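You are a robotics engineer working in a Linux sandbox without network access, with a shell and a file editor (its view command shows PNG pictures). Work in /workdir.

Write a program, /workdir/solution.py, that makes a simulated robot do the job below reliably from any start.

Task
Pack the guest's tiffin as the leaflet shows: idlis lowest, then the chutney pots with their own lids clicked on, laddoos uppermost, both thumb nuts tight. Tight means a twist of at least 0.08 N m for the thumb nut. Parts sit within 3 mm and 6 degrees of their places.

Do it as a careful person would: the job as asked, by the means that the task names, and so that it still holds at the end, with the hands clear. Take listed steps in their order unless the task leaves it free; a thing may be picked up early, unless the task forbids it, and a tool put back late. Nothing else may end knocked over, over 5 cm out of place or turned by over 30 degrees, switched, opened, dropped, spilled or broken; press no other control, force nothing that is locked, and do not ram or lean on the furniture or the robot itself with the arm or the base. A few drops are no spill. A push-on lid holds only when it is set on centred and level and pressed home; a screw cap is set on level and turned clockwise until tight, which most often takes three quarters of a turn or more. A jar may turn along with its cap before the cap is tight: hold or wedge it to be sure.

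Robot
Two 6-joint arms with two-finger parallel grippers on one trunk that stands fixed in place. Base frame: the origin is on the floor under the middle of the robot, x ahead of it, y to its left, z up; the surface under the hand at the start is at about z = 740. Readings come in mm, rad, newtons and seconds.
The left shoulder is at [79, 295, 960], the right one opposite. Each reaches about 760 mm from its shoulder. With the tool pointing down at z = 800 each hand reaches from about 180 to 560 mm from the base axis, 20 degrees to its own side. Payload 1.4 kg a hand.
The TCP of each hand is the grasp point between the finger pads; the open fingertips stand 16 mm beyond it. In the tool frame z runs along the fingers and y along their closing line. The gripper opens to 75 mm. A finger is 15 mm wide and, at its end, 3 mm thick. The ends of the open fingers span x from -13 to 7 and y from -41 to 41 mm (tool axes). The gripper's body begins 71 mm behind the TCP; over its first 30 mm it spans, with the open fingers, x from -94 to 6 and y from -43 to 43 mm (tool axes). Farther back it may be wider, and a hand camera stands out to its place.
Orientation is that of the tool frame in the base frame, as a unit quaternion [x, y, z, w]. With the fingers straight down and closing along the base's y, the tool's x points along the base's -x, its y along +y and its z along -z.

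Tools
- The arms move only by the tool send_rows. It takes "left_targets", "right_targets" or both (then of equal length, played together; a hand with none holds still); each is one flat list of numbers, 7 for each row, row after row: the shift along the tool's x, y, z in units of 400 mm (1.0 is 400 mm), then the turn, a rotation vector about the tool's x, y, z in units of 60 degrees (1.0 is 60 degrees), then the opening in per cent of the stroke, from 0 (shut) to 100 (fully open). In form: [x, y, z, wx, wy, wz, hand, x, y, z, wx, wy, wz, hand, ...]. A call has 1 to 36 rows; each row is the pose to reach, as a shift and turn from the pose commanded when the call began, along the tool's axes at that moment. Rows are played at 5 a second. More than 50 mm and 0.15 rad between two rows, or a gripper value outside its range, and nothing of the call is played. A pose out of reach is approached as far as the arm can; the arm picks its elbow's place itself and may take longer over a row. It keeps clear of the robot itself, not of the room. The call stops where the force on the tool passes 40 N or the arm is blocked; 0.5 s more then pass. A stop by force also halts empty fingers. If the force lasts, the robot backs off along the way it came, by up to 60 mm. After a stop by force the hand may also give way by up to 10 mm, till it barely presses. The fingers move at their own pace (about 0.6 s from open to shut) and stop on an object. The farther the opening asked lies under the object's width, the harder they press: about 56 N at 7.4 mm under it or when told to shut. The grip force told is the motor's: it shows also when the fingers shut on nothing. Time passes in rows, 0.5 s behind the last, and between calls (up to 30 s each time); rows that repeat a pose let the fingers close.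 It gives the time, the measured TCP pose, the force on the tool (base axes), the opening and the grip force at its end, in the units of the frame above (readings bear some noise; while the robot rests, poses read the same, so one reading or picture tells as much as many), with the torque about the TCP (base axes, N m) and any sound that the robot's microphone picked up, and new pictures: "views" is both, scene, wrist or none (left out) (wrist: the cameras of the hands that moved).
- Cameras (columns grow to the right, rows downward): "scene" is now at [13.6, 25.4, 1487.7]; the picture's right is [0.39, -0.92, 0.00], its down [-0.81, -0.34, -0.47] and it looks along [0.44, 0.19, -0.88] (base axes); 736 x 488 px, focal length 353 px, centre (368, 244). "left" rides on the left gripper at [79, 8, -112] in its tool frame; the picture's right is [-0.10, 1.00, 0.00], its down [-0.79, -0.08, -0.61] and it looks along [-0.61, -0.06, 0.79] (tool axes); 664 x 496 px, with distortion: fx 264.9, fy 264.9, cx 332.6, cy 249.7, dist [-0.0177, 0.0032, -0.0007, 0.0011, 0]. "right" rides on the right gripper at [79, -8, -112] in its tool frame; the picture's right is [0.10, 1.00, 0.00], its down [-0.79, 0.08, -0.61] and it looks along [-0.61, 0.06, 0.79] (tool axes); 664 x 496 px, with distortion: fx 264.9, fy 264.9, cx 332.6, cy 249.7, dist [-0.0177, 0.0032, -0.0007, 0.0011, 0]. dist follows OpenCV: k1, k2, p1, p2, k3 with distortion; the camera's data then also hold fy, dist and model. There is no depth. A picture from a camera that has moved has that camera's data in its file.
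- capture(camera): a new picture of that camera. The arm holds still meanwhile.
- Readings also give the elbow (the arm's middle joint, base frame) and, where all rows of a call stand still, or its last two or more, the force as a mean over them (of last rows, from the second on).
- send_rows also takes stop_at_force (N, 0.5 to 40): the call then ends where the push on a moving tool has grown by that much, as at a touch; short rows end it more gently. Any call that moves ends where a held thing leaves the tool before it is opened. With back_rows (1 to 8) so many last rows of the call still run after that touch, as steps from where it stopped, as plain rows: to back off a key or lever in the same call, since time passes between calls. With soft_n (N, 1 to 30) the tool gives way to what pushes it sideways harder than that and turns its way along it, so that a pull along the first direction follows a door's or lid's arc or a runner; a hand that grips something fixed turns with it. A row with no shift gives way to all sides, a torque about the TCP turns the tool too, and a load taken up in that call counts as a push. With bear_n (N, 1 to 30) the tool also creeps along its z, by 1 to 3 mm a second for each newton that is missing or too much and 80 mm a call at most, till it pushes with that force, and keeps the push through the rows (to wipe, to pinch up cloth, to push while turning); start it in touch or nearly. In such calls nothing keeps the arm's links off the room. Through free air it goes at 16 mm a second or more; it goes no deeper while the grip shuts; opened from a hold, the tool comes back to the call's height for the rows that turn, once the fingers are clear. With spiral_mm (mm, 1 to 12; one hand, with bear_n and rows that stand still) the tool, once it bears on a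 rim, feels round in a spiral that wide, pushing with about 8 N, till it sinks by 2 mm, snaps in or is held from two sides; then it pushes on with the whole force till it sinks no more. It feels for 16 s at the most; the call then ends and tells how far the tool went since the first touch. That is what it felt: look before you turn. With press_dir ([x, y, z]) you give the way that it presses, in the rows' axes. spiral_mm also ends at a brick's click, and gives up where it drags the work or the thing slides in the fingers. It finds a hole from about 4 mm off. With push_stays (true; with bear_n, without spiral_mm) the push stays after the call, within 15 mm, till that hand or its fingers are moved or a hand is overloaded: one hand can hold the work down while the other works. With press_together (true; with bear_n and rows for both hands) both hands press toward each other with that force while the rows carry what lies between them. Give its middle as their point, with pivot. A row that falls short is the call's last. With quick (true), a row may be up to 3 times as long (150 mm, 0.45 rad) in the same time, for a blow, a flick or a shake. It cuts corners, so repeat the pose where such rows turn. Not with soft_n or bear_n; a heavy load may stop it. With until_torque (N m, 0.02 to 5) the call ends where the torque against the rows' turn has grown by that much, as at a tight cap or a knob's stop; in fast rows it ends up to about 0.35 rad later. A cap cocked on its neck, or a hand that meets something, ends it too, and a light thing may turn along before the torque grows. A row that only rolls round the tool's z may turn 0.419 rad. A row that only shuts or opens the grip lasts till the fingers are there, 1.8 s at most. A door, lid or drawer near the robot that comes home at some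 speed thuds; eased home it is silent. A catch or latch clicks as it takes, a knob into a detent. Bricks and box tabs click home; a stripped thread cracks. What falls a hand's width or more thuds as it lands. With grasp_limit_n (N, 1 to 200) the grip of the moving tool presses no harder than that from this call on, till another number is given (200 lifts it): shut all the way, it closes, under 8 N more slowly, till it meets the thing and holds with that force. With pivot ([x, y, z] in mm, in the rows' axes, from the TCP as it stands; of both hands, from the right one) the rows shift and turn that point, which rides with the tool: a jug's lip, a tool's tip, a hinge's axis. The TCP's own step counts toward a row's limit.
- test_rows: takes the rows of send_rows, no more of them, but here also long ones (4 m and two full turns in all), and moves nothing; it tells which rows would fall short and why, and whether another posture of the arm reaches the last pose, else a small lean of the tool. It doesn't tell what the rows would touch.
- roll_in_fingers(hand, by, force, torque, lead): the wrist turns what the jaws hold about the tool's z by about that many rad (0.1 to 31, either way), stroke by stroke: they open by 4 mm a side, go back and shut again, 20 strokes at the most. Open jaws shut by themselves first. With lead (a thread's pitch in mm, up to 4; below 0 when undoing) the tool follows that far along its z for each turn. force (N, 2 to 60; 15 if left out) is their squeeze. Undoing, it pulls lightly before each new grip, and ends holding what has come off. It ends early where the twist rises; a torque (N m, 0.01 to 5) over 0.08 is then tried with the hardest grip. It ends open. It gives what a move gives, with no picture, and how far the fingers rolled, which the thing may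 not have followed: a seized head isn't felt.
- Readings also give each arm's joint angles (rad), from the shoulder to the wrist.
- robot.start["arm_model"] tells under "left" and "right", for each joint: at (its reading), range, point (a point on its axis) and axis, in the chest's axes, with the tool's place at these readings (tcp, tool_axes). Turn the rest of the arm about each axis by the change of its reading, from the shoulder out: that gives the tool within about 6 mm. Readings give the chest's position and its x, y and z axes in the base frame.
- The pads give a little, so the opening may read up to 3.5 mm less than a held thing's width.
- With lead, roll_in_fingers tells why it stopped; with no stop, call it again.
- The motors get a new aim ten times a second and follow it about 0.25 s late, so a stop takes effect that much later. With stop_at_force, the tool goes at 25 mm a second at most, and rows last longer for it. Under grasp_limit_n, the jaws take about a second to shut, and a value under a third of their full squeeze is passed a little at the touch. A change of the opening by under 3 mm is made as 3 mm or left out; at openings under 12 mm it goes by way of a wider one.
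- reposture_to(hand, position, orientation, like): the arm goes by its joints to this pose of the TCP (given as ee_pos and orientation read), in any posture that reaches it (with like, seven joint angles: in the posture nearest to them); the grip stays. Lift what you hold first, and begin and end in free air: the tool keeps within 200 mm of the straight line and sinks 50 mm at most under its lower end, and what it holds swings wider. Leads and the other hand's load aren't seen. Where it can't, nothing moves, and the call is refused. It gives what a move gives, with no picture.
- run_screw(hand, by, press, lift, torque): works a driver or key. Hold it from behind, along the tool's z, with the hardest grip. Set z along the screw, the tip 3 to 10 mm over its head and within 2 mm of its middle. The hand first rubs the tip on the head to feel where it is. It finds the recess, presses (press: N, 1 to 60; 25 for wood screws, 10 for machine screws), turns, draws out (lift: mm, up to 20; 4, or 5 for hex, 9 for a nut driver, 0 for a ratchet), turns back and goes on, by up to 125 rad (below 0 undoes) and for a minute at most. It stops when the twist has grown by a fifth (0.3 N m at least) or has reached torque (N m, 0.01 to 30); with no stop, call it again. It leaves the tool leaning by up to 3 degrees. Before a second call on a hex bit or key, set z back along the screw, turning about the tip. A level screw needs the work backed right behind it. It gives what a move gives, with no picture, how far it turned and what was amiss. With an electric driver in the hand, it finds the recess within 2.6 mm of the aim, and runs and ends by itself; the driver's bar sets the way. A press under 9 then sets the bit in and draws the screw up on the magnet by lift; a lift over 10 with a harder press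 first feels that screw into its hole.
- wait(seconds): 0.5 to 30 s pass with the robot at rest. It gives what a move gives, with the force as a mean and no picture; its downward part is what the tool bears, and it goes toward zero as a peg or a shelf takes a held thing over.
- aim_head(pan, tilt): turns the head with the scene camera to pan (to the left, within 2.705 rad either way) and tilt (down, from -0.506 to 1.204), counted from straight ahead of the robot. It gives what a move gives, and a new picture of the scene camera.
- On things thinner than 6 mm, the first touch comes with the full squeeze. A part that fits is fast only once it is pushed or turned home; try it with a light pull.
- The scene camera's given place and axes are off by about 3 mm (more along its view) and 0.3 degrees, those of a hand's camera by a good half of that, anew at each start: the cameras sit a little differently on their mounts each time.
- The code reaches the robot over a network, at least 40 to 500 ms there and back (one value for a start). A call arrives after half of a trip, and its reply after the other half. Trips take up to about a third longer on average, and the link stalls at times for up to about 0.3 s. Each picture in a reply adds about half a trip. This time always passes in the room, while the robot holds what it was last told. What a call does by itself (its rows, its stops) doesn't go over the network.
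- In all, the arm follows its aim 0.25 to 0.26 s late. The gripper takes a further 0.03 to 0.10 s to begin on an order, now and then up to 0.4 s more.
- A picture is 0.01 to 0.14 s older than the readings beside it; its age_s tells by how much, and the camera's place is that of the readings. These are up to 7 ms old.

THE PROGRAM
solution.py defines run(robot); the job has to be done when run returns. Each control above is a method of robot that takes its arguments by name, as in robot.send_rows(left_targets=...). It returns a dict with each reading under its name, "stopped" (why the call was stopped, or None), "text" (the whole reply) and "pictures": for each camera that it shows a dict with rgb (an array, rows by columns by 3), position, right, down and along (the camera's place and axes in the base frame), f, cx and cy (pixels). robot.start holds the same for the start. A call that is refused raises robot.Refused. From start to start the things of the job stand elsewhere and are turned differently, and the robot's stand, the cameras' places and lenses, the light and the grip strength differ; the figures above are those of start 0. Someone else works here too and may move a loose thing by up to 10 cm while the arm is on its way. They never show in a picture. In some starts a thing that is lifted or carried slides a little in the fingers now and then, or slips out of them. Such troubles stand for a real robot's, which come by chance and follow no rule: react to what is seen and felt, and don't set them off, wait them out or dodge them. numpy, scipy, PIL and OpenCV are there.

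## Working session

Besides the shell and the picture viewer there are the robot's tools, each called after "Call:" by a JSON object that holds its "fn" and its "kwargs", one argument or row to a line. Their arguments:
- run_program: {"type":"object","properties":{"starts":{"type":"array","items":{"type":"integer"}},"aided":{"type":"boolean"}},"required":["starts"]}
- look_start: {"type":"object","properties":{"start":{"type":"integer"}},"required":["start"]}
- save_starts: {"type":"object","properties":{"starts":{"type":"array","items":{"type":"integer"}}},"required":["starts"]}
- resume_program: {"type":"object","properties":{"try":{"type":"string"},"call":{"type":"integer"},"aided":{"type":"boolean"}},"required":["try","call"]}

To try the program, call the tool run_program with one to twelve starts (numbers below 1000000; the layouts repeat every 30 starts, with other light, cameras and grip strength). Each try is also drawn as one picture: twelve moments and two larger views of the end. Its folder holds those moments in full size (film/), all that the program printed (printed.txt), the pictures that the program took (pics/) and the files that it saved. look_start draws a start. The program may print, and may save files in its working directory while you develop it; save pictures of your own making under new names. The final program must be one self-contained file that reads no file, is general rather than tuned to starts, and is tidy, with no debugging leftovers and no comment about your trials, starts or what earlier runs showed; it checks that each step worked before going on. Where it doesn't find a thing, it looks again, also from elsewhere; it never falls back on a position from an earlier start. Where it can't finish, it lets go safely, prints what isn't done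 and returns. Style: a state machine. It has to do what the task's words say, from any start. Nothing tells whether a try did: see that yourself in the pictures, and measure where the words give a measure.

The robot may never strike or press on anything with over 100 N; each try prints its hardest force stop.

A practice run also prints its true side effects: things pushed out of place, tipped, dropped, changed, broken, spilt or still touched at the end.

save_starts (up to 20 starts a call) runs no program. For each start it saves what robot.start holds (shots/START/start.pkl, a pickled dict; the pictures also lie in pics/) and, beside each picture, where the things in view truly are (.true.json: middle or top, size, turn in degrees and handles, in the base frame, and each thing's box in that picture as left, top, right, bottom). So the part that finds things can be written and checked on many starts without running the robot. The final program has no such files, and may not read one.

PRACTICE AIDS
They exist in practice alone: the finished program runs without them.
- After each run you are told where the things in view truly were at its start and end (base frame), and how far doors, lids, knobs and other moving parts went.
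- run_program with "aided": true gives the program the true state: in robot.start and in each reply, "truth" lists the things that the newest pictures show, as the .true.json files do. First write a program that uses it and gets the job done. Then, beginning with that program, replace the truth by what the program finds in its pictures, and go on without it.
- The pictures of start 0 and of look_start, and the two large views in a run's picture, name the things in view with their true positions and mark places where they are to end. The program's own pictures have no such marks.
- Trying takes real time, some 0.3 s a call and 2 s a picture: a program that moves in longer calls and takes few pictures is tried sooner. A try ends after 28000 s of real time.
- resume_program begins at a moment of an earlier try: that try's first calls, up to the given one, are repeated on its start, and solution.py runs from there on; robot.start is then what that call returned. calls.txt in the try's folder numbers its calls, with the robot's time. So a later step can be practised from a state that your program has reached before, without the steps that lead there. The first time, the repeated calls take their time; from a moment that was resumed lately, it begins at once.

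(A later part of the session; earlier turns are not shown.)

```bash
cd /workdir && wc -l src/*.py dev/*.py && cat dev/mk.sh
```

```text
   180 src/01_geometry.py
   163 src/03_shapes.py
   310 src/04_vision.py
   171 src/05_belief.py
   352 src/06_world.py
   369 src/07_planning.py
   155 src/08_arm.py
   242 src/09_skills.py
   291 src/10_job.py
    44 dev/ba.py
    11 dev/body1.py
    53 dev/cal1.py
    31 dev/cal2.py
    33 dev/cal3.py
    27 dev/colours.py
    27 dev/det1.py
    26 dev/dry.py
    37 dev/e1.py
    33 dev/e2.py
    41 dev/e3.py
    45 dev/e4.py
    36 dev/e5.py
    48 dev/e6.py
    32 dev/e7.py
    17 dev/e8.py
    26 dev/edge1.py
    45 dev/explib.py
    13 dev/fr1.py
    80 dev/gp.py
    25 dev/gp_data.py
    51 dev/harness.py
    63 dev/hooks.py
    69 dev/kin.py
    15 dev/lagfit.py
    20 dev/load.py
    10 dev/lp.py
     7 dev/mo.py
    12 dev/mont.py
    21 dev/plot.py
    17 dev/pnp.py
    23 dev/relook.py
    31 dev/rep2.py
    46 dev/replay.py
    24 dev/simplan.py
     4 dev/st.py
    21 dev/stiff.py
     6 dev/sub.py
     8 dev/truth.py
   109 dev/x1.py
     7 dev/x2.py
    89 dev/x3.py
  3616 total
#!/bin/bash
# mk.sh extra...: solution.py = src modules + harness + hooks + extra
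cd /workdir; cat src/*.py dev/harness.py dev/hooks.py "$@" > solution.py; python3 -m py_compile solution.py
```

```bash
cd /workdir && cat src/01_geometry.py src/03_shapes.py && ls src
```

```text
"""Packs a three-tier tiffin carrier in the order of its leaflet.

The program is a state machine (see Job).  Every picture refines one estimate of
where the parts are and of how far the soft arms lie from their readings; every
move is planned against that estimate, and every step is checked before the next.
Lengths are in mm and angles in rad, in the robot's base frame.
"""
import functools
import itertools
from dataclasses import dataclass, replace

import cv2
import numpy as np
from scipy.spatial.transform import Rotation

# ------------------------------------------------------------------ geometry

DEG = np.pi / 180
UP = np.array([0.0, 0.0, 1.0])
TOOL_DOWN = np.diag([-1.0, 1.0, -1.0])
SIDES = ("left", "right")
TABLE_Z = 740.0


def skew(v):
    return np.array([[0, -v[2], v[1]], [v[2], 0, -v[0]], [-v[1], v[0], 0.0]])


def rot(v):
    return cv2.Rodrigues(np.asarray(v, float))[0]


def rotvec(R):
    return Rotation.from_matrix(R).as_rotvec()


def rot_z(angle):
    c, s = np.cos(angle), np.sin(angle)
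    return np.array([[c, -s, 0], [s, c, 0], [0, 0, 1.0]])


def pose(R, p):
    T = np.eye(4)
    T[:3, :3], T[:3, 3] = R, p
    return T


def inverse(T):
    return pose(T[:3, :3].T, -T[:3, :3].T @ T[:3, 3])


def carry(T, points):
    return np.asarray(points, float) @ T[:3, :3].T + T[:3, 3]


def shifted(T, shift):
    return pose(T[:3, :3], T[:3, 3] + shift)


def nudged(T, twist):
    """T turned about its own origin by twist[:3] and shifted by twist[3:], in the outer axes."""
    return pose(rot(twist[:3]) @ T[:3, :3], T[:3, 3] + twist[3:])


def twist_between(A, B):
    return np.r_[rotvec(B[:3, :3] @ A[:3, :3].T), B[:3, 3] - A[:3, 3]]


def blend(A, B, share):
    return nudged(A, share * twist_between(A, B))


def wrap(angle, period=2 * np.pi):
    return (angle + period / 2) % period - period / 2


def heading(angle):
    return np.array([np.cos(angle), np.sin(angle), 0.0])


def yaw_of(T):
    return np.arctan2(T[1, 0], T[0, 0])


def tilt_of(T):
    return np.arccos(np.clip(T[2, 2], -1, 1))


def norm(v):
    return np.linalg.norm(v, axis=-1)


def tool_axes(yaw, pitch=0.0):
    """Fingers down with the camera behind them, then pitched ahead about the closing line."""
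    return rot_z(yaw) @ rot([0, -pitch, 0]) @ TOOL_DOWN


def lever(arm):
    """Carries a twist over to a point at the end of a rigid arm."""
    A = np.eye(6)
    A[3:, :3] = -skew(arm)
    return A


def in_axes(T):
    """Turns a twist given in the axes of T into the outer axes."""
    return np.kron(np.eye(2), T[:3, :3])


class Chain:
    """Kinematics of one arm: a swivel, three parallel hinges and a wrist of two crossing axes."""

    MOVING = [0, 1, 3, 4, 5, 6]

    def __init__(self, start, side):
        model = start["arm_model"][side]
        chest = pose(np.array(start["chest axes"], float).T, start["chest position"])
        self.at = np.array(model["at"])[self.MOVING]
        self.limits = np.array(model["range"])[self.MOVING]
        self.points = carry(chest, np.array(model["point"])[self.MOVING])
        axes = np.array(model["axis"])[self.MOVING] @ chest[:3, :3].T
        self.axes = axes / norm(axes)[:, None]
        R = Rotation.from_matrix(np.array(model["tool_axes"]).T).as_matrix()
        self.tool = chest @ pose(R, model["tcp"])
        self.base = self.points[0]
        self.wrist = self.points[5] + self.axes[5] * (self.axes[5] @ (self.points[4] - self.points[5]))

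    def frames(self, q):
        """The tool's pose, and a point on each joint's axis with its direction."""
        R, p = np.eye(3), np.zeros(3)
        points, axes = np.empty((6, 3)), np.empty((6, 3))
        for j, turn in enumerate(q - self.at):
            points[j], axes[j] = R @ self.points[j] + p, R @ self.axes[j]
            R = R @ rot(self.axes[j] * turn)
            p = points[j] - R @ self.points[j]
        return pose(R, p) @ self.tool, points, axes

    def forward(self, q):
        return self.frames(q)[0]

    def angles(self, poses):
        """Swivel, shoulder, elbow, pitch, sweep and roll for tool poses, counted from arbitrary zeros."""
        moved = poses @ inverse(self.tool)
        R = moved[..., :3, :3]
        wrist = R @ self.wrist + moved[..., :3, 3] - self.base
        spindle, mark = R @ self.axes[5], R @ self.axes[4]
        swivel = np.arctan2(wrist[..., 1], wrist[..., 0])
        out = np.stack([np.cos(swivel), np.sin(swivel), 0 * swivel], axis=-1)
        across = np.cross(UP, out)
        sweep = np.cross(across, spindle)
        sweep /= norm(sweep)[..., None] + 1e-9

        def flat(v, along):
            return np.sum(v * along, axis=-1) + 1j * v[..., 2]

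        rest = np.cross(self.axes[1], UP)
        shoulder, elbow, hinge, end, pointer = flat(np.array(
            [*(self.points[1:4] - self.base), self.wrist - self.base, self.axes[4]]), rest)
        pitch = flat(sweep, out) / pointer
        span = flat(wrist, out) - pitch * (end - hinge) - shoulder
        upper, lower = abs(elbow - shoulder), abs(hinge - elbow)
        with np.errstate(invalid="ignore"):
            bend = np.arccos((abs(span) ** 2 - upper ** 2 - lower ** 2) / (2 * upper * lower))
        lift = np.angle(span) + np.arctan2(lower * np.sin(bend), upper + lower * np.cos(bend))
        roll = np.arctan2(np.sum(np.cross(sweep, mark) * spindle, axis=-1), np.sum(sweep * mark, axis=-1))
        return np.stack([swivel * self.axes[0, 2], -lift, bend, lift - bend - np.angle(pitch),
                         np.arccos(np.clip(np.sum(across * spindle, axis=-1), -1, 1)), roll], axis=-1)

    def solve(self, poses):
        """Joint angles for any array of tool poses; not a number where the arm is too short."""
        middle = self.limits.mean(axis=1)
        return middle + wrap(self.angles(poses) - self.angles(self.tool) + self.at - middle)

    def leeway(self, q):
        """How far joint angles stay from the ends of their ranges and from a stretched elbow."""
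        room = np.minimum(q - self.limits[:, 0], self.limits[:, 1] - q).min(axis=-1)
        bend = q[..., 2] - self.at[2] + self.angles(self.tool)[2]
        return np.nan_to_num(np.minimum(room, (bend - 0.25) / 2), nan=-1.0)


# ------------------------------------------------------------------ the parts
# A part's origin is the middle of its foot; its x axis runs through its holes.

ROD_X, ROD_RADIUS, ROD_TOP = 64.1, 3.0, 165.5
PLATE_RADIUS, PLATE_TOP = 54.7, 4.7
TIN_RADIUS, TIN_TOP, EAR_TOP = 52.3, 45.9, 37.5
EAR_RADIUS, HOLE_RADIUS = 9.4, 4.1
LID_TOP, KNOB_RADIUS, KNOB_TOP = 7.2, 11.0, 25.0
STRIP_TOP, GRIP_Z, GRIP_RADIUS = 4.0, 36.0, 7.0
# Heights at which a part comes to rest, above the foot of the one that bears it.
TIN_FLOOR, TIN_PITCH, LID_SEAT, CAP_SEAT = 4.0, 40.0, 40.5, 21.5
NUT_SINKS, LEAD = 4.2, 1.0      # onto its rod before the thread takes, and with each turn
TRAY_Z = TABLE_Z + 4.0


def arc(x, z, radius, start=0.0, stop=2 * np.pi, spacing=2.0, inward=False):
    """Points, outward normals and tangents (three columns each) of a level arc about (x, 0, z)."""
    count = max(3, int(abs(stop - start) * radius / spacing))
    angles = start + (stop - start) * (np.arange(count) + 0.5) / count
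    out = np.c_[np.cos(angles), np.sin(angles), np.zeros(count)]
    return np.c_[out * radius + [x, 0, z], -out if inward else out, np.cross(UP, out)]


def edges(corners, spacing, facing=UP):
    """The same for straight edges that have the part on their left when seen from `facing`."""
    rows = []
    for a, b in itertools.pairwise(np.array(corners, float)):
        count, along = max(2, int(norm(b - a) / spacing)), (b - a) / norm(b - a)
        points = a + np.outer((np.arange(count) + 0.5) / count, b - a)
        rows.append(np.c_[points, np.tile(np.r_[np.cross(along, facing), along], (count, 1))])
    return np.vstack(rows)


def both_ends(*pieces):
    half = np.vstack(pieces)
    return np.vstack([half, half * np.tile([-1, -1, 1], 3)])


def eared_disc(z, ear_z):
    return both_ends(arc(0, z, TIN_RADIUS, 13 * DEG, 167 * DEG, 4.0),
                     arc(ROD_X, ear_z, EAR_RADIUS, -110 * DEG, 110 * DEG),
                     arc(ROD_X, ear_z, HOLE_RADIUS, inward=True))


def turned(profile):
    """Points all over a solid of revolution, from (radius, height) pairs."""
    return np.vstack([arc(0, z, radius, spacing=radius / 8)[:, :3] for radius, z in profile])


def drum(radius, low, high, x=0.0, bore=-1e3, rounding=0.0):
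    """An upright solid, hollow from `bore` in, of which the parts' bulk is made up."""
    return x, bore, radius, low, high, rounding


def drum_pair(radius, low, high, x=ROD_X):
    return [drum(radius, low, high, x), drum(radius, low, high, -x)]


def skin_of(drums, margin=0.0):
    """Points all over the walls of such solids."""
    return np.vstack([arc(x, z, radius + margin, spacing=min(8.0, radius))[:, :3] for x, _, radius, low, high, _ in drums
                      for z in np.linspace(low, high, 2 + int((high - low) / 12))])


@dataclass(eq=False)
class Kind:
    name: str
    colour: str
    count: int = 1
    face: float = 0.0             # height at which its outline is looked for
    drums: list = None
    outline: np.ndarray = None    # flat parts: the top face's edge
    skin: np.ndarray = None       # round parts: points of the surface
    floor: float = TABLE_Z        # where its foot lies at first

    @property
    def radius(self):
        return max(abs(x) + radius for x, _, radius, *_ in self.drums)

    @property
    def height(self):
        return max(high for *_, high, _ in self.drums)

    def bulk(self):
        return skin_of(self.drums)

    def in_shade(self):
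        """How it looks inside a tin, where an upright wall is too dark to show."""
        *_, radius, _, top, rounding = self.drums[0]
        return self if rounding or self.skin is None else replace(self, outline=arc(0, top, radius, spacing=2.5))


FRAME = Kind("frame", "steel", 1, PLATE_TOP,
             [drum(PLATE_RADIUS, 0, PLATE_TOP), *drum_pair(13, 0, PLATE_TOP), *drum_pair(ROD_RADIUS, 0, ROD_TOP)],
             outline=both_ends(arc(0, PLATE_TOP, PLATE_RADIUS, 15 * DEG, 165 * DEG, 4.0),
                               edges([(x, y, PLATE_TOP) for x, y in ((57, -11.3), (74.6, -11.3), (74.6, 11.3), (57, 11.3))], 2.5)))
TIN = Kind("tin", "steel", 3, TIN_TOP,
           [drum(TIN_RADIUS, 0, TIN_TOP, bore=TIN_RADIUS - 3), *drum_pair(EAR_RADIUS, EAR_TOP - 3, EAR_TOP)],
           outline=eared_disc(TIN_TOP, EAR_TOP))
LID = Kind("lid", "steel", 1, LID_TOP,
           [drum(TIN_RADIUS, 0, LID_TOP), drum(KNOB_RADIUS, 0, KNOB_TOP), *drum_pair(EAR_RADIUS, 0, LID_TOP)],
           outline=eared_disc(LID_TOP, LID_TOP))
HANDLE = Kind("handle", "steel", 1, STRIP_TOP,
              [*(drum(GRIP_RADIUS, 0, GRIP_Z + GRIP_RADIUS, x) for x in range(-16, 17, 8)),
               *drum_pair(4, 0, GRIP_Z + 3, 26), *drum_pair(4, 0, GRIP_Z, 32),
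               *(drum(12, 0, STRIP_TOP, x) for x in range(-65, 66, 13))],
              outline=both_ends(edges([(x, y, STRIP_TOP) for x, y in ((-75, -11), (75, -11), (75, 11))], 3.0),
                                arc(ROD_X, STRIP_TOP, 3.8, inward=True)))
IDLI = Kind("idli", "white", 3, 10.0, [drum(20, 0, 20, rounding=9)], floor=TRAY_Z,
            skin=turned([(5 + 15 * np.cos(a), 10 + 10 * np.sin(a)) for a in np.arange(-60, 76, 15) * DEG]))
LADDOO = Kind("laddoo", "orange", 4, 17.0, [drum(16.5, 0, 31, rounding=12)], floor=TRAY_Z,
              skin=turned([(15.8 * np.cos(a), 15.2 + 16 * np.sin(a)) for a in np.arange(-4, 76, 13) * DEG]))
NUT = Kind("thumb nut", "brass", 2, 7.0, [drum(12, 0, 12)], skin=turned([(11.3, 1.4), (11.5, 11.5)]))
POTS = [Kind(name, colour, 1, 15.0, [drum(18, 0, 28)], skin=turned([(17.2, 1.4), (18.0, 28)]))
        for name, colour in (("green pot", "olive"), ("red pot", "salmon"))]
CAPS = [Kind(colour + " pot lid", colour, 1, 6.0, [drum(20, 0, 10)], skin=turned([(20.0, 0), (20.0, 10)]))
        for colour in ("green", "red")]
KINDS = [FRAME, TIN, LID, HANDLE, IDLI, LADDOO, NUT, *POTS, *CAPS]

# ------------------------------------------------------------------ the hand (tool axes)

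STROKE, FINGER_X, FINGER_END = 75.0, 6.3, 15.6
SHUT_TIP = np.array([1.0, 0.0, FINGER_END])
GRIPPER_MIDDLE = np.array([-35.0, 0.0, -100.0])
# Sections through a finger: z, x of its back edge, thickness.
FINGER = np.array([[FINGER_END, -4.7, 2.6], [0, -19, 5.5], [-11, -29, 7.6], [-20, -37.5, 11],
                   [-36, -54, 17], [-47, -90, 22], [-62, -92, 22]])
# Boxes of the gripper's body, its motor, the wrist, the camera and its stalk: low and high corner.
HAND_BOXES = np.array([[[-94, -43, -101], [6, 43, -62]], [[-74, -30, -160], [-14, 30, -101]],
                       [[-84, -40, -280], [2, 40, -160]], [[62, -23, -130], [98, 23, -94]],
                       [[-14, -14, -124], [62, 14, -108]]], float)
# The outline that the wrist camera sees of a fully open finger.
FINGER_OUTLINE = edges([(-37.5, 38.7, -20.7), (-28.6, 38.1, -10.6), (-19.1, 37.5, 0.1), (-12.1, 37.3, 7.3),
                        (-4.7, 37.3, 15.5), (5.6, 37.3, 15.5), (6.3, 39.8, 15.6), (6.1, 41.3, 8.3),
                        (6.1, 42.8, -0.1), (6.2, 44.8, -11.2), (6.4, 48.3, -20.5)], 2.5, np.array([-0.6, 0.25, 0.76]))
FINGERS = Kind("fingers", "dark", outline=np.vstack([FINGER_OUTLINE, FINGER_OUTLINE * np.tile([1, -1, 1], 3)]))


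def finger_section(z, width):
    """Corners of the cut at z through the finger on the +y side."""
    back, thickness = (np.interp(-z, -FINGER[:, 0], column) for column in FINGER.T[1:])
    return np.array([[back, width / 2, z], [FINGER_X, width / 2, z],
                     [FINGER_X, width / 2 + thickness, z], [back, width / 2 + thickness, z]])


def along_loop(corners, spacing):
    return edges([*corners, corners[0]], spacing)[:, :3]


@functools.cache
def hand_points(width):
    """Points all over the hand, closest together at the fingertips."""
    cuts = [finger_section(z, width) for z in (FINGER_END, 11, 6, 0, -6, -12, -19, -26, -33, -40, -47, -55)]
    finger = np.vstack([*cuts, *(along_loop(cut, 8.0) for cut in cuts)])
    points = [finger, finger * [1, -1, 1]]
    for (low, high), spacing in zip(HAND_BOXES, (9, 12, 25, 9, 10)):
        grid = np.stack(np.meshgrid(*(np.linspace(a, b, int((b - a) / spacing) + 2) for a, b in zip(low, high))), -1)
        points.append(grid[np.any((grid == low) | (grid == high), axis=-1)])
    return np.vstack(points)


01_geometry.py
03_shapes.py
04_vision.py
05_belief.py
06_world.py
07_planning.py
08_arm.py
09_skills.py
10_job.py
```

```bash
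cd /workdir && cat src/04_vision.py src/05_belief.py
```

```text
# ------------------------------------------------------------------ pictures

# For each colour: its hue (blueness + j greenness, relative to the table) and how far that may be off.
HUES = {"table": (0j, 0.06), "tray": (0.2 + 0.57j, 0.13), "steel": (0.29 - 0.03j, 0.11), "white": (0.14 - 0.02j, 0.07),
        "orange": (-1.02 + 0.13j, 0.1), "brass": (-0.6 + 0.17j, 0.09), "salmon": (-0.66 - 0.25j, 0.07),
        "red": (-0.85 - 0.52j, 0.09), "olive": (-0.03 + 0.43j, 0.09), "green": (0.3 + 0.6j, 0.09)}
# The weights of red, green and blue that make its edges stand out, and that of an edge of any sort.
EDGES = {"dark": (-0.1, -0.1, -0.1, 0), "steel": (-1, 0, 1, 0.1), "white": (0, 0, 0, 0.3),
         "orange": (0.4, 0, -0.4, 0.1), "brass": (0.5, 0, -0.5, 0.1),
         "salmon": (0.6, -0.6, 0, 0.18), "red": (0.6, -0.6, 0, 0.18),
         "olive": (-0.35, 0.7, -0.35, 0.18), "green": (-0.35, 0.7, -0.35, 0.18)}


def sample(image, uv):
    """Bilinear values of an image at points of any array shape."""
    flat = np.asarray(uv, np.float32).reshape(-1, 2)
    padded = np.resize(flat, (-(-len(flat) // 512), 512, 2))
    values = cv2.remap(image, padded, None, cv2.INTER_LINEAR, borderMode=cv2.BORDER_REPLICATE)
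    return values.reshape(-1, *image.shape[2:])[:len(flat)].reshape(uv.shape[:-1] + image.shape[2:])


def step_up(values, low, high):
    return np.clip((values - low) / (high - low), 0, 1)


class Picture:
    """One picture with its lens, its colours relative to the table's, and what the hand hides."""

    def __init__(self, data, white=None):
        self.rgb = np.asarray(data["rgb"], np.float32)
        self.focal = np.array([data["f"], data.get("fy", data["f"])], float)
        self.middle = np.array([data["cx"], data["cy"]], float)
        self.lens = np.array(data.get("dist", np.zeros(5)), float)
        axes = Rotation.from_matrix(np.c_[data["right"], data["down"], data["along"]])
        self.given = pose(axes.as_matrix(), data["position"])
        self.size = np.array(self.rgb.shape[1::-1])
        self.hidden = np.zeros(self.rgb.shape[:2], np.uint8)
        self.white = self.table_colour() if white is None else white
        self.colours = cv2.GaussianBlur(self.rgb, (0, 0), 0.7) / self.white.astype(np.float32)
        self.light = self.colours.mean(axis=2)

    def project(self, points):
        """Pixels of points given in the camera's axes."""
        depth = np.maximum(points[..., 2], 0.3 * norm(points))
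        x, y = points[..., 0] / depth, points[..., 1] / depth
        k1, k2, p1, p2, k3 = self.lens
        r2 = x * x + y * y
        gain = 1 + r2 * (k1 + r2 * (k2 + r2 * k3))
        bent = np.stack([x * gain + 2 * p1 * x * y + p2 * (r2 + 2 * x * x),
                         y * gain + 2 * p2 * x * y + p1 * (r2 + 2 * y * y)], axis=-1)
        return bent * self.focal + self.middle

    def shows(self, uv):
        inside = np.all((uv > 3) & (uv < self.size - 4), axis=-1)
        return inside & (sample(self.hidden, uv) == 0)

    def hide(self, points, margin=4):
        """Marks the convex body around these points (camera axes) as hiding what is behind it."""
        hull = cv2.convexHull(np.round(self.project(points)).astype(np.int32))
        cv2.fillConvexPoly(self.hidden, hull, 255)
        cv2.polylines(self.hidden, [hull], True, 255, 2 * margin + 1)

    def hide_hand(self, tool, width):
        """Marks what the hand hides, given the tool's pose in the camera's axes."""
        for upper, lower in itertools.pairwise(FINGER[:, 0]):
            for side in (1, -1):
                slab = np.vstack([finger_section(upper, width), finger_section(lower, width)])
                self.hide(carry(tool, slab * [1, side, 1]), 2)
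        self.hide(carry(tool, list(itertools.product(*HAND_BOXES[0].T))))

    def table_colour(self):
        """The commonest colour where the table must be, scaled so that the table's light is 100."""
        x, y = np.meshgrid(np.arange(300, 700, 8.0), np.arange(-450, 550, 8.0))
        uv = self.project(carry(inverse(self.given), np.c_[x.ravel(), y.ravel(), np.full(x.size, TABLE_Z)]))
        seen = sample(cv2.GaussianBlur(self.rgb, (0, 0), 1.5), uv[self.shows(uv)])
        seen = seen[(seen.mean(axis=1) > 45) & (seen.max(axis=1) < 250)]
        hues = seen / seen.mean(axis=1, keepdims=True)
        hue, light = np.array([1.02, 1.03, 0.95]), 100.0
        for reach in (0.12, 0.08, 0.05, 0.04, 0.04):
            near = norm(hues - hue) < reach
            if near.sum() > 20:
                hue, light = np.median(hues[near], axis=0), np.median(seen[near].mean(axis=1))
        return hue * light / 100


def contrast(colour, inside, outside):
    """How well a part of this colour shows where its edge runs between these two."""
    *weights, plain = EDGES[colour]
    return np.maximum((inside - outside) @ np.array(weights, np.float32), plain * norm(inside - outside))


def likeness(colours, colour):
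    """How far colours (relative to the table's) belong to a class, from 0 to 1."""
    r, g, b = np.moveaxis(colours, -1, 0)
    light = (r + g + b) / 3 + 3
    if colour == "dark":
        return step_up(light, 62, 48) * step_up(b - r, -6, 0)
    hue, (own, tolerance) = ((b - r) + 1j * (g - (r + b) / 2)) / light, HUES[colour]
    if abs(own) < 0.4:
        return step_up(np.abs(hue - own), 2 * tolerance, tolerance) * step_up(light, *((40, 60) if own else (8, 20)))
    off = (hue - own) * abs(own) / own      # sheen pales a strong colour more than it shifts it
    return step_up(np.hypot(0.4 * off.real, off.imag), 2 * tolerance, tolerance) * step_up(light, 8, 20)


def silhouette(picture, skin, placed):
    """Points of a convex body's edge as seen (part axes), their pixels and the outward normals there."""
    uv = picture.project(carry(placed, skin))
    corners = cv2.convexHull(uv.astype(np.float32), returnPoints=False)[:, 0]
    corners = np.r_[corners, corners[0]]
    length = np.r_[0, np.cumsum(norm(np.diff(uv[corners], axis=0)))]
    stations = np.linspace(0, length[-1], 48, endpoint=False)
    points = np.stack([np.interp(stations, length, column) for column in skin[corners].T], axis=1)
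    uv = picture.project(carry(placed, points))
    across = (np.roll(uv, -1, axis=0) - np.roll(uv, 1, axis=0))[:, ::-1] * [1, -1]
    across *= (np.sign(np.sum(across * (uv - uv.mean(axis=0)), axis=1)) / (norm(across) + 1e-9))[:, None]
    return points, uv, across


def contour(picture, kind, placed):
    """The same for any part: a flat one is known by the outline of its top face."""
    if kind.outline is None:
        return silhouette(picture, kind.skin, placed)
    points, normals, along = np.hsplit(kind.outline, 3)
    uv, ahead, out = (picture.project(carry(placed, p)) for p in (points, points + 0.2 * along, points + 0.2 * normals))
    across = (ahead - uv)[:, ::-1] * [1, -1]
    across *= (np.sign(np.sum(across * (out - uv), axis=1)) / (norm(across) + 1e-9))[:, None]
    return points, uv, across


def find_edges(picture, colour, uv, normals, reach):
    """For each contour point, the offset along its normal at which the colour ends, and if it is clear."""
    offsets = np.arange(-reach - 1, reach + 1.1, 0.5)
    line = uv[:, None] + offsets[:, None] * normals[:, None]
    aside = normals[:, None, ::-1] * [1, -1]
    profile = sum(sample(picture.colours, line + k * aside) for k in (-1, 0, 1)) / 3
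    drop = contrast(colour, profile[:, :-2], profile[:, 2:])
    offsets = offsets[1:-1]
    peaks = (drop[:, 1:-1] >= drop[:, :-2]) & (drop[:, 1:-1] >= drop[:, 2:])
    best = 1 + np.argmax(peaks * drop[:, 1:-1] * np.exp(-0.5 * (offsets[1:-1] / reach) ** 2), axis=1)
    rows = np.arange(len(uv))
    before, top, after = drop[rows, best - 1], drop[rows, best], drop[rows, best + 1]
    found = offsets[best] + 0.25 * np.clip((after - before) / (2 * top - before - after + 1e-6), -1, 1)
    return found, peaks[rows, best - 1] & (top > 0.6 + 0.02 * sample(picture.light, uv))


@dataclass
class Sighting:
    """A part's pose in a camera's axes.  For a twist t away from it the misfit is root @ t - pull."""
    kind: Kind
    placed: np.ndarray
    root: np.ndarray
    pull: np.ndarray
    seen: float         # share of the contour that was in view
    support: float      # share of that which the picture bears out
    fill: float         # how well the colour inside suits
    scatter: float      # px


def in_view(picture, kind, placed, visible):
    """The part of a contour that a picture shows, and what share that is."""
    points, uv, normals = contour(picture, kind, placed)
    shown = picture.shows(uv) & picture.shows(uv + 3 * normals)
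    if visible is not None:
        shown &= visible(carry(placed, points))
    return points[shown], uv[shown], normals[shown], shown.mean()


def seek(picture, contours, origin, slack, tries=300):
    """The twist about `origin`, of covariance `slack`, that lays contours best on the edges of their colours.

    Each contour is a colour, points in the camera's axes and their normals in the picture.
    """
    chance = np.random.default_rng(0)
    firmness, middle, scatter = np.linalg.inv(slack), np.zeros(6), slack
    for count in (3 * tries, tries, tries, tries, tries):
        twists = np.vstack([middle, chance.multivariate_normal(middle, scatter, count, method="eigh")])
        turns = Rotation.from_rotvec(twists[:, :3]).as_matrix().transpose(0, 2, 1)
        drops = []
        for colour, points, normals in contours:
            uv = picture.project((points - origin) @ turns + origin + twists[:, None, 3:])
            span = np.clip(0.3 * norm(uv.std(axis=0)).mean(), 1.5, 5.0) * normals
            drop = contrast(colour, sample(picture.colours, uv - span), sample(picture.colours, uv + span))
            drops.append(np.clip(drop / (sample(picture.light, uv) + 20), -0.12, 0.12) * picture.shows(uv))
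        score = np.hstack(drops).mean(axis=1) / 0.12 - 0.006 * np.sum(twists @ firmness * twists, axis=1)
        best = twists[np.argsort(-score)[:12]]
        middle, scatter = best[0], (best - best[0]).T @ (best - best[0]) / 12 + 0.1 * scatter
    return middle


def fit(picture, kind, guess, slack, visible=None):
    """Fits a part's contour to a picture, starting from its pose `guess` in the camera's axes.

    slack is the covariance of that guess as a twist; visible tells which points nothing hides.
    """
    if guess[2, 3] < 40:
        return None
    points, uv, normals, seen = in_view(picture, kind, guess, visible)
    if len(points) < 12:
        return None
    some = slice(None, None, 1 + len(points) // 50)
    start = seek(picture, [(kind.colour, carry(guess, points[some]), normals[some])], guess[:3, 3], slack, 150)
    placed, firmness = nudged(guess, start), np.linalg.inv(slack)
    for window, tolerance in ((4, 3.0), (3, 2.0), (2, 1.4), (2, 1.2)):
        points, uv, normals, seen = in_view(picture, kind, placed, visible)
        if len(points) < 12:
            return None
        offsets, clear = find_edges(picture, kind.colour, uv, normals, window)
        at = carry(placed, points)
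        slopes = np.stack([np.sum((picture.project(at + 0.1 * e) - uv) * normals, axis=1) / 0.1
                           for e in np.eye(3)], axis=1)
        turns = np.cross(at - placed[:3, 3], slopes)
        if kind.skin is not None:
            turns -= np.outer(turns @ placed[:3, 2], placed[:3, 2])
        J = np.c_[turns, slopes, np.ones(len(at))]
        prior = np.pad(firmness, (0, 1))
        prior[6, 6] = 1 / 0.3 ** 2
        back = np.r_[twist_between(placed, guess), 0]
        step = np.zeros(7)
        for limit in (2 * tolerance, 1.4 * tolerance, tolerance):
            weights = clear * np.clip(1 - ((offsets - J @ step) / limit) ** 2, 0, 1) ** 2 / 0.5 ** 2
            step = np.linalg.solve(J.T @ (J * weights[:, None]) + prior, J.T @ (weights * offsets) + prior @ back)
        placed = nudged(placed, step[:6])
    misfit = offsets - J[:, :6] @ step[:6] - np.clip(step[6], -0.5, 0.5)
    good = clear & (np.abs(misfit) < 0.9)
    if good.sum() < 10:
        return None
    # Errors that all points share (blur, a slightly wrong model) bound what a contour can tell.
    shared = np.c_[0.3 * J[:, 6], 0.15 * normals, 0.5 * DEG * J[:, :3], 0.15 * J[:, 3:6]]
    root_weights = np.sqrt(weights)[:, None]
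    A, B = np.c_[J[:, :6], offsets - J[:, :6] @ step[:6]] * root_weights, shared * root_weights
    normal = A.T @ A - A.T @ B @ np.linalg.solve(B.T @ B + np.eye(B.shape[1]), B.T @ A)
    values, vectors = np.linalg.eigh(normal[:6, :6])
    keep = values > 1e-3
    root = (vectors[:, keep] * np.sqrt(values[keep])).T
    pull = vectors[:, keep].T @ normal[:6, 6] / np.sqrt(values[keep])
    fill = likeness(sample(picture.colours, uv - 2 * normals), kind.colour).mean()
    return Sighting(kind, placed, root, pull, seen, good.mean(), fill, np.sqrt(np.mean(misfit[good] ** 2)))


# The table's plan, in square cells.
CELL = 2.5
PLAN = np.dstack(np.meshgrid(np.arange(140, 860, CELL), np.arange(-600, 820, CELL), indexing="ij"))


def cells(xy):
    """Column and row in the plan."""
    return (xy - PLAN[0, 0])[..., ::-1] / CELL


def plan_view(picture, lens, z):
    """The picture's colours laid out on a level plane, and where that is in view."""
    uv = picture.project(carry(inverse(lens), np.dstack([PLAN, np.full(PLAN.shape[:2], z)])))
    return sample(picture.colours, uv), picture.shows(uv)


def square(size):
    return np.ones((2 * int(size / CELL / 2) + 1,) * 2, np.uint8)


def footprint(kind, placed, xy, margin=0.0):
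    """Which of these places a part covers, seen from above."""
    return np.any([norm(xy - carry(placed, [x, 0, 0])[:2]) < radius + margin for x, _, radius, *_ in kind.drums], axis=0)


@functools.cache
def stencil(kind, yaw):
    """Weighs the inside of a part's edge against its surroundings."""
    span = CELL * np.arange(-int(kind.radius / CELL) - 7, int(kind.radius / CELL) + 8)
    xy, placed = np.dstack(np.meshgrid(span, span, indexing="ij")), pose(rot_z(yaw), np.zeros(3))
    inner, outer = (footprint(kind, placed, xy, high) & ~footprint(kind, placed, xy, low)
                    for low, high in ((-12, -1.5), (4, 11)))
    return (inner / inner.sum() - outer / outer.sum()).astype(np.float32)


def candidates(picture, lens, kind):
    """Poses on the table at which a picture looks like a kind of part, best first."""
    colours, shown = plan_view(picture, lens, kind.floor + kind.face)
    like = np.where(shown, likeness(colours, kind.colour), 0.25).astype(np.float32)
    yaws = np.arange(0, 180, 10) * DEG if kind.skin is None else [0.0]
    scores = np.array([cv2.filter2D(like, -1, stencil(kind, yaw)) for yaw in yaws])
    best = scores.max(axis=0) * shown
    for _ in range(kind.count + 5):
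        at = np.unravel_index(np.argmax(best), best.shape)
        if best[at] < 0.35:
            return
        yield pose(rot_z(yaws[np.argmax(scores[:, at[0], at[1]])]), [*PLAN[at], kind.floor])
        cv2.circle(best, (int(at[1]), int(at[0])), int((15 + kind.radius) / CELL), 0, -1)


def lies_free(picture, kind, placed):
    """How far a part at this pose has table or tray all round it, from 0 to 1."""
    _, uv, normals = silhouette(picture, kind.skin if kind.outline is None else kind.outline[:, :3], placed)
    ring = uv + (2 + 5 * picture.focal[0] / placed[2, 3]) * normals
    around = sample(picture.colours, ring)
    ground = np.max([likeness(around, "table"), likeness(around, "tray"), 0.7 * likeness(around, "dark")], axis=0)
    return np.where(picture.shows(ring), ground * (1 - likeness(around, kind.colour)), 0.6).mean()


def merit(picture, sighting):
    """How sure it is, from 0 to 1, that a sighting shows a loose part of its kind."""
    kind, placed = sighting.kind, sighting.placed
    sure = sighting.support * step_up(sighting.fill, 0.1, 0.6) * step_up(lies_free(picture, kind, placed), 0.35, 0.7)
    if kind in (FRAME, LID):
        points = np.vstack([arc(0, kind.face + 2, radius, spacing=radius / 2)[:, :3] for radius in (4, 40)])
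        middle, rest = np.split(sample(picture.light, picture.project(carry(placed, points))), 2)
        knob = step_up(np.median(middle) / (np.median(rest) + 1), 0.9, 0.7)
        sure *= min(1.0, 1.15 * knob) if kind is LID else 1 - knob
    return sure * step_up(sighting.seen, 0.45, 0.8)
# ------------------------------------------------------------------ estimation

class Belief:
    """A Kalman filter's joint covariance.  The estimates themselves live in their owners."""

    def __init__(self):
        self.P = np.zeros((0, 0))
        self.owners = []

    def enrol(self, owner, sigmas):
        start = len(self.P)
        owner.slot = slice(start, start + len(sigmas))
        self.P = np.pad(self.P, (0, len(sigmas)))
        self.owners.append(owner)
        self.loosen(owner, sigmas)

    def loosen(self, owner, sigmas):
        self.P[owner.slot, owner.slot] += np.diag(np.square(sigmas))

    def fade(self, owner, kept, sigmas):
        """Keeps only a share of what is known about an error that wanders."""
        self.P[owner.slot] *= kept
        self.P[:, owner.slot] *= kept
        self.loosen(owner, np.sqrt(1 - kept ** 2) * np.asarray(sigmas))

    def redefine(self, owner, slopes):
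        """Makes an owner's error the given linear function of all errors."""
        self.P[owner.slot] = slopes @ self.P
        self.P[:, owner.slot] = self.P @ slopes.T

    def surprises(self, measures):
        """For each measure (slopes, misfit), how badly it agrees with the belief and all the others."""
        H, misfit = np.vstack([m[0] for m in measures]), np.concatenate([m[1] for m in measures])
        weight = np.linalg.inv(H @ self.P @ H.T + np.eye(len(H)))
        pull, ends = weight @ misfit, np.cumsum([0] + [len(m[1]) for m in measures])
        return [pull[a:b] @ np.linalg.solve(weight[a:b, a:b], pull[a:b]) for a, b in zip(ends, ends[1:])]

    def update(self, measure):
        """Takes in a measurement of unit noise; measure() gives its slopes and misfit as things stand."""
        taken = np.zeros(len(self.P))
        for _ in range(3):
            H, misfit = measure()
            gain = np.linalg.solve(H @ self.P @ H.T + np.eye(len(H)), H @ self.P).T
            step = gain @ (misfit + H @ taken) - taken
            for owner in self.owners:
                owner.correct(step[owner.slot])
            taken += step
            if np.abs(step).max() < 0.5:
                break
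        self.P -= gain @ H @ self.P
        self.P = (self.P + self.P.T) / 2


def spread(tilt, yaw, side, height):
    """Standard deviations of a twist, from degrees and mm."""
    return np.array([tilt * DEG, tilt * DEG, yaw * DEG, side, side, height])


class Body:
    """A rigid body whose pose on its parent (or in the room) is uncertain."""

    def __init__(self, belief, parent, local, sigmas):
        self.belief, self.parent, self.local = belief, parent, local
        belief.enrol(self, sigmas)

    def correct(self, step):
        self.local = nudged(self.local, step)

    def pose(self):
        return self.local if self.parent is None else self.parent.pose() @ self.local

    def slopes(self):
        """How this body's twist in the room depends on all errors."""
        if self.parent is None:
            J, axes = np.zeros((6, len(self.belief.P))), np.eye(6)
        else:
            above = self.parent.pose()
            J, axes = lever(above[:3, :3] @ self.local[:3, 3]) @ self.parent.slopes(), in_axes(above)
        J[:, self.slot] += axes
        return J

    def seen_from(self, other):
        """This body's pose in the axes of another, and the slopes of that."""
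        mine = self.pose()
        if other is None:
            return mine, self.slopes()
        theirs = other.pose()
        J = self.slopes() - lever(mine[:3, 3] - theirs[:3, 3]) @ other.slopes()
        return inverse(theirs) @ mine, in_axes(theirs).T @ J

    def doubt(self, other=None):
        """Standard deviations of this body's twist in the axes of another."""
        J = self.seen_from(other)[1]
        return np.sqrt(np.sum(J @ self.belief.P * J, axis=1))

    def pass_to(self, parent, sigmas):
        """Rides on another parent from now on; the change may have shifted it."""
        self.local, J = self.seen_from(parent)
        self.parent = parent
        self.belief.redefine(self, J)
        self.belief.loosen(self, sigmas)

    def reset(self, parent, local, sigmas):
        self.parent, self.local = parent, local
        self.belief.fade(self, 0.0, sigmas)

    def loosen(self, sigmas, pivot):
        """Allows for a turn about a point (parent's axes), and for a shift."""
        root = lever(self.local[:3, 3] - pivot) * sigmas
        self.belief.P[self.slot, self.slot] += root @ root.T


class Linkage:
    """Tells where an arm's tool truly is: its joints are off their zeros, sag and have play.

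    The errors are six joint offsets, the sag of three joints, the swivel's play, and the base's lean and shift.
    """

    PLAY = 0.12 * DEG
    USUAL = np.r_[np.array([0, 0, 0, 0, 0, 0, 0.38, 0.95, 0, 0.1, 0, -0.7]) * DEG, 0, 0, 1]
    SIGMAS = np.r_[np.array([0.35, 0.4, 0.4, 2.8, 2.1, 2.4, 0.12, 0.3, 0.4, 0.03, 0.2, 0.4]) * DEG, 3.5, 4.0, 2.0]

    def __init__(self, belief, chain):
        self.belief, self.chain = belief, chain
        self.errors = self.USUAL
        self.q, self.reading, self.flank, self.memo = chain.at, chain.tool, 0.0, None
        belief.enrol(self, self.SIGMAS)

    def correct(self, step):
        self.errors, self.memo = self.errors + step, None

    def read(self, q, reading):
        swing = self.chain.angles(reading)[0] - self.chain.angles(self.reading)[0]
        self.flank = np.clip(self.flank - swing / self.PLAY, -1, 1)
        self.q, self.reading, self.memo = q, reading, None

    def bent(self, q, reading):
        """The true pose for a reading, and how its twist depends on the errors."""
        nominal, points, axes = self.chain.frames(q)
        loads = np.sum(np.cross(carry(nominal, GRIPPER_MIDDLE) - points, -UP) * axes, axis=1) / 300
        at_joints, at_base = np.zeros((2, 6, len(self.errors)))
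        at_joints[:, :10] = np.c_[np.eye(6), np.diag(loads)[:, [1, 3, 4]], np.eye(6)[0] * self.flank]
        at_base[[0, 1, 3, 4, 5], 10:] = np.eye(5)
        at_joints[0, 4], at_base[3, 3] = 0.28, 250.0    # the readings make up for most of the way that the wrist strays
        true, points, axes = self.chain.frames(q + at_joints @ self.errors)
        true, base = true @ inverse(nominal) @ reading, pose(np.eye(3), self.chain.base)
        turning = np.c_[axes, np.cross(axes, true[:3, 3] - points)].T
        J = turning @ at_joints + lever(true[:3, 3] - self.chain.base) @ at_base
        return nudged(base, at_base @ self.errors) @ inverse(base) @ true, J

    def reading_for(self, true):
        """What the arm must read for its tool to be truly at this pose."""
        reading = true
        for _ in range(3):
            q = self.chain.solve(reading)
            if np.isnan(q).any():
                break
            reading = reading @ inverse(self.bent(q, reading)[0]) @ true
        return reading

    def pose(self):
        self.memo = self.memo or self.bent(self.q, self.reading)
        return self.memo[0]

    def slopes(self):
        self.pose()
        J = np.zeros((6, len(self.belief.P)))
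        J[:, self.slot] = self.memo[1]
        return J
```

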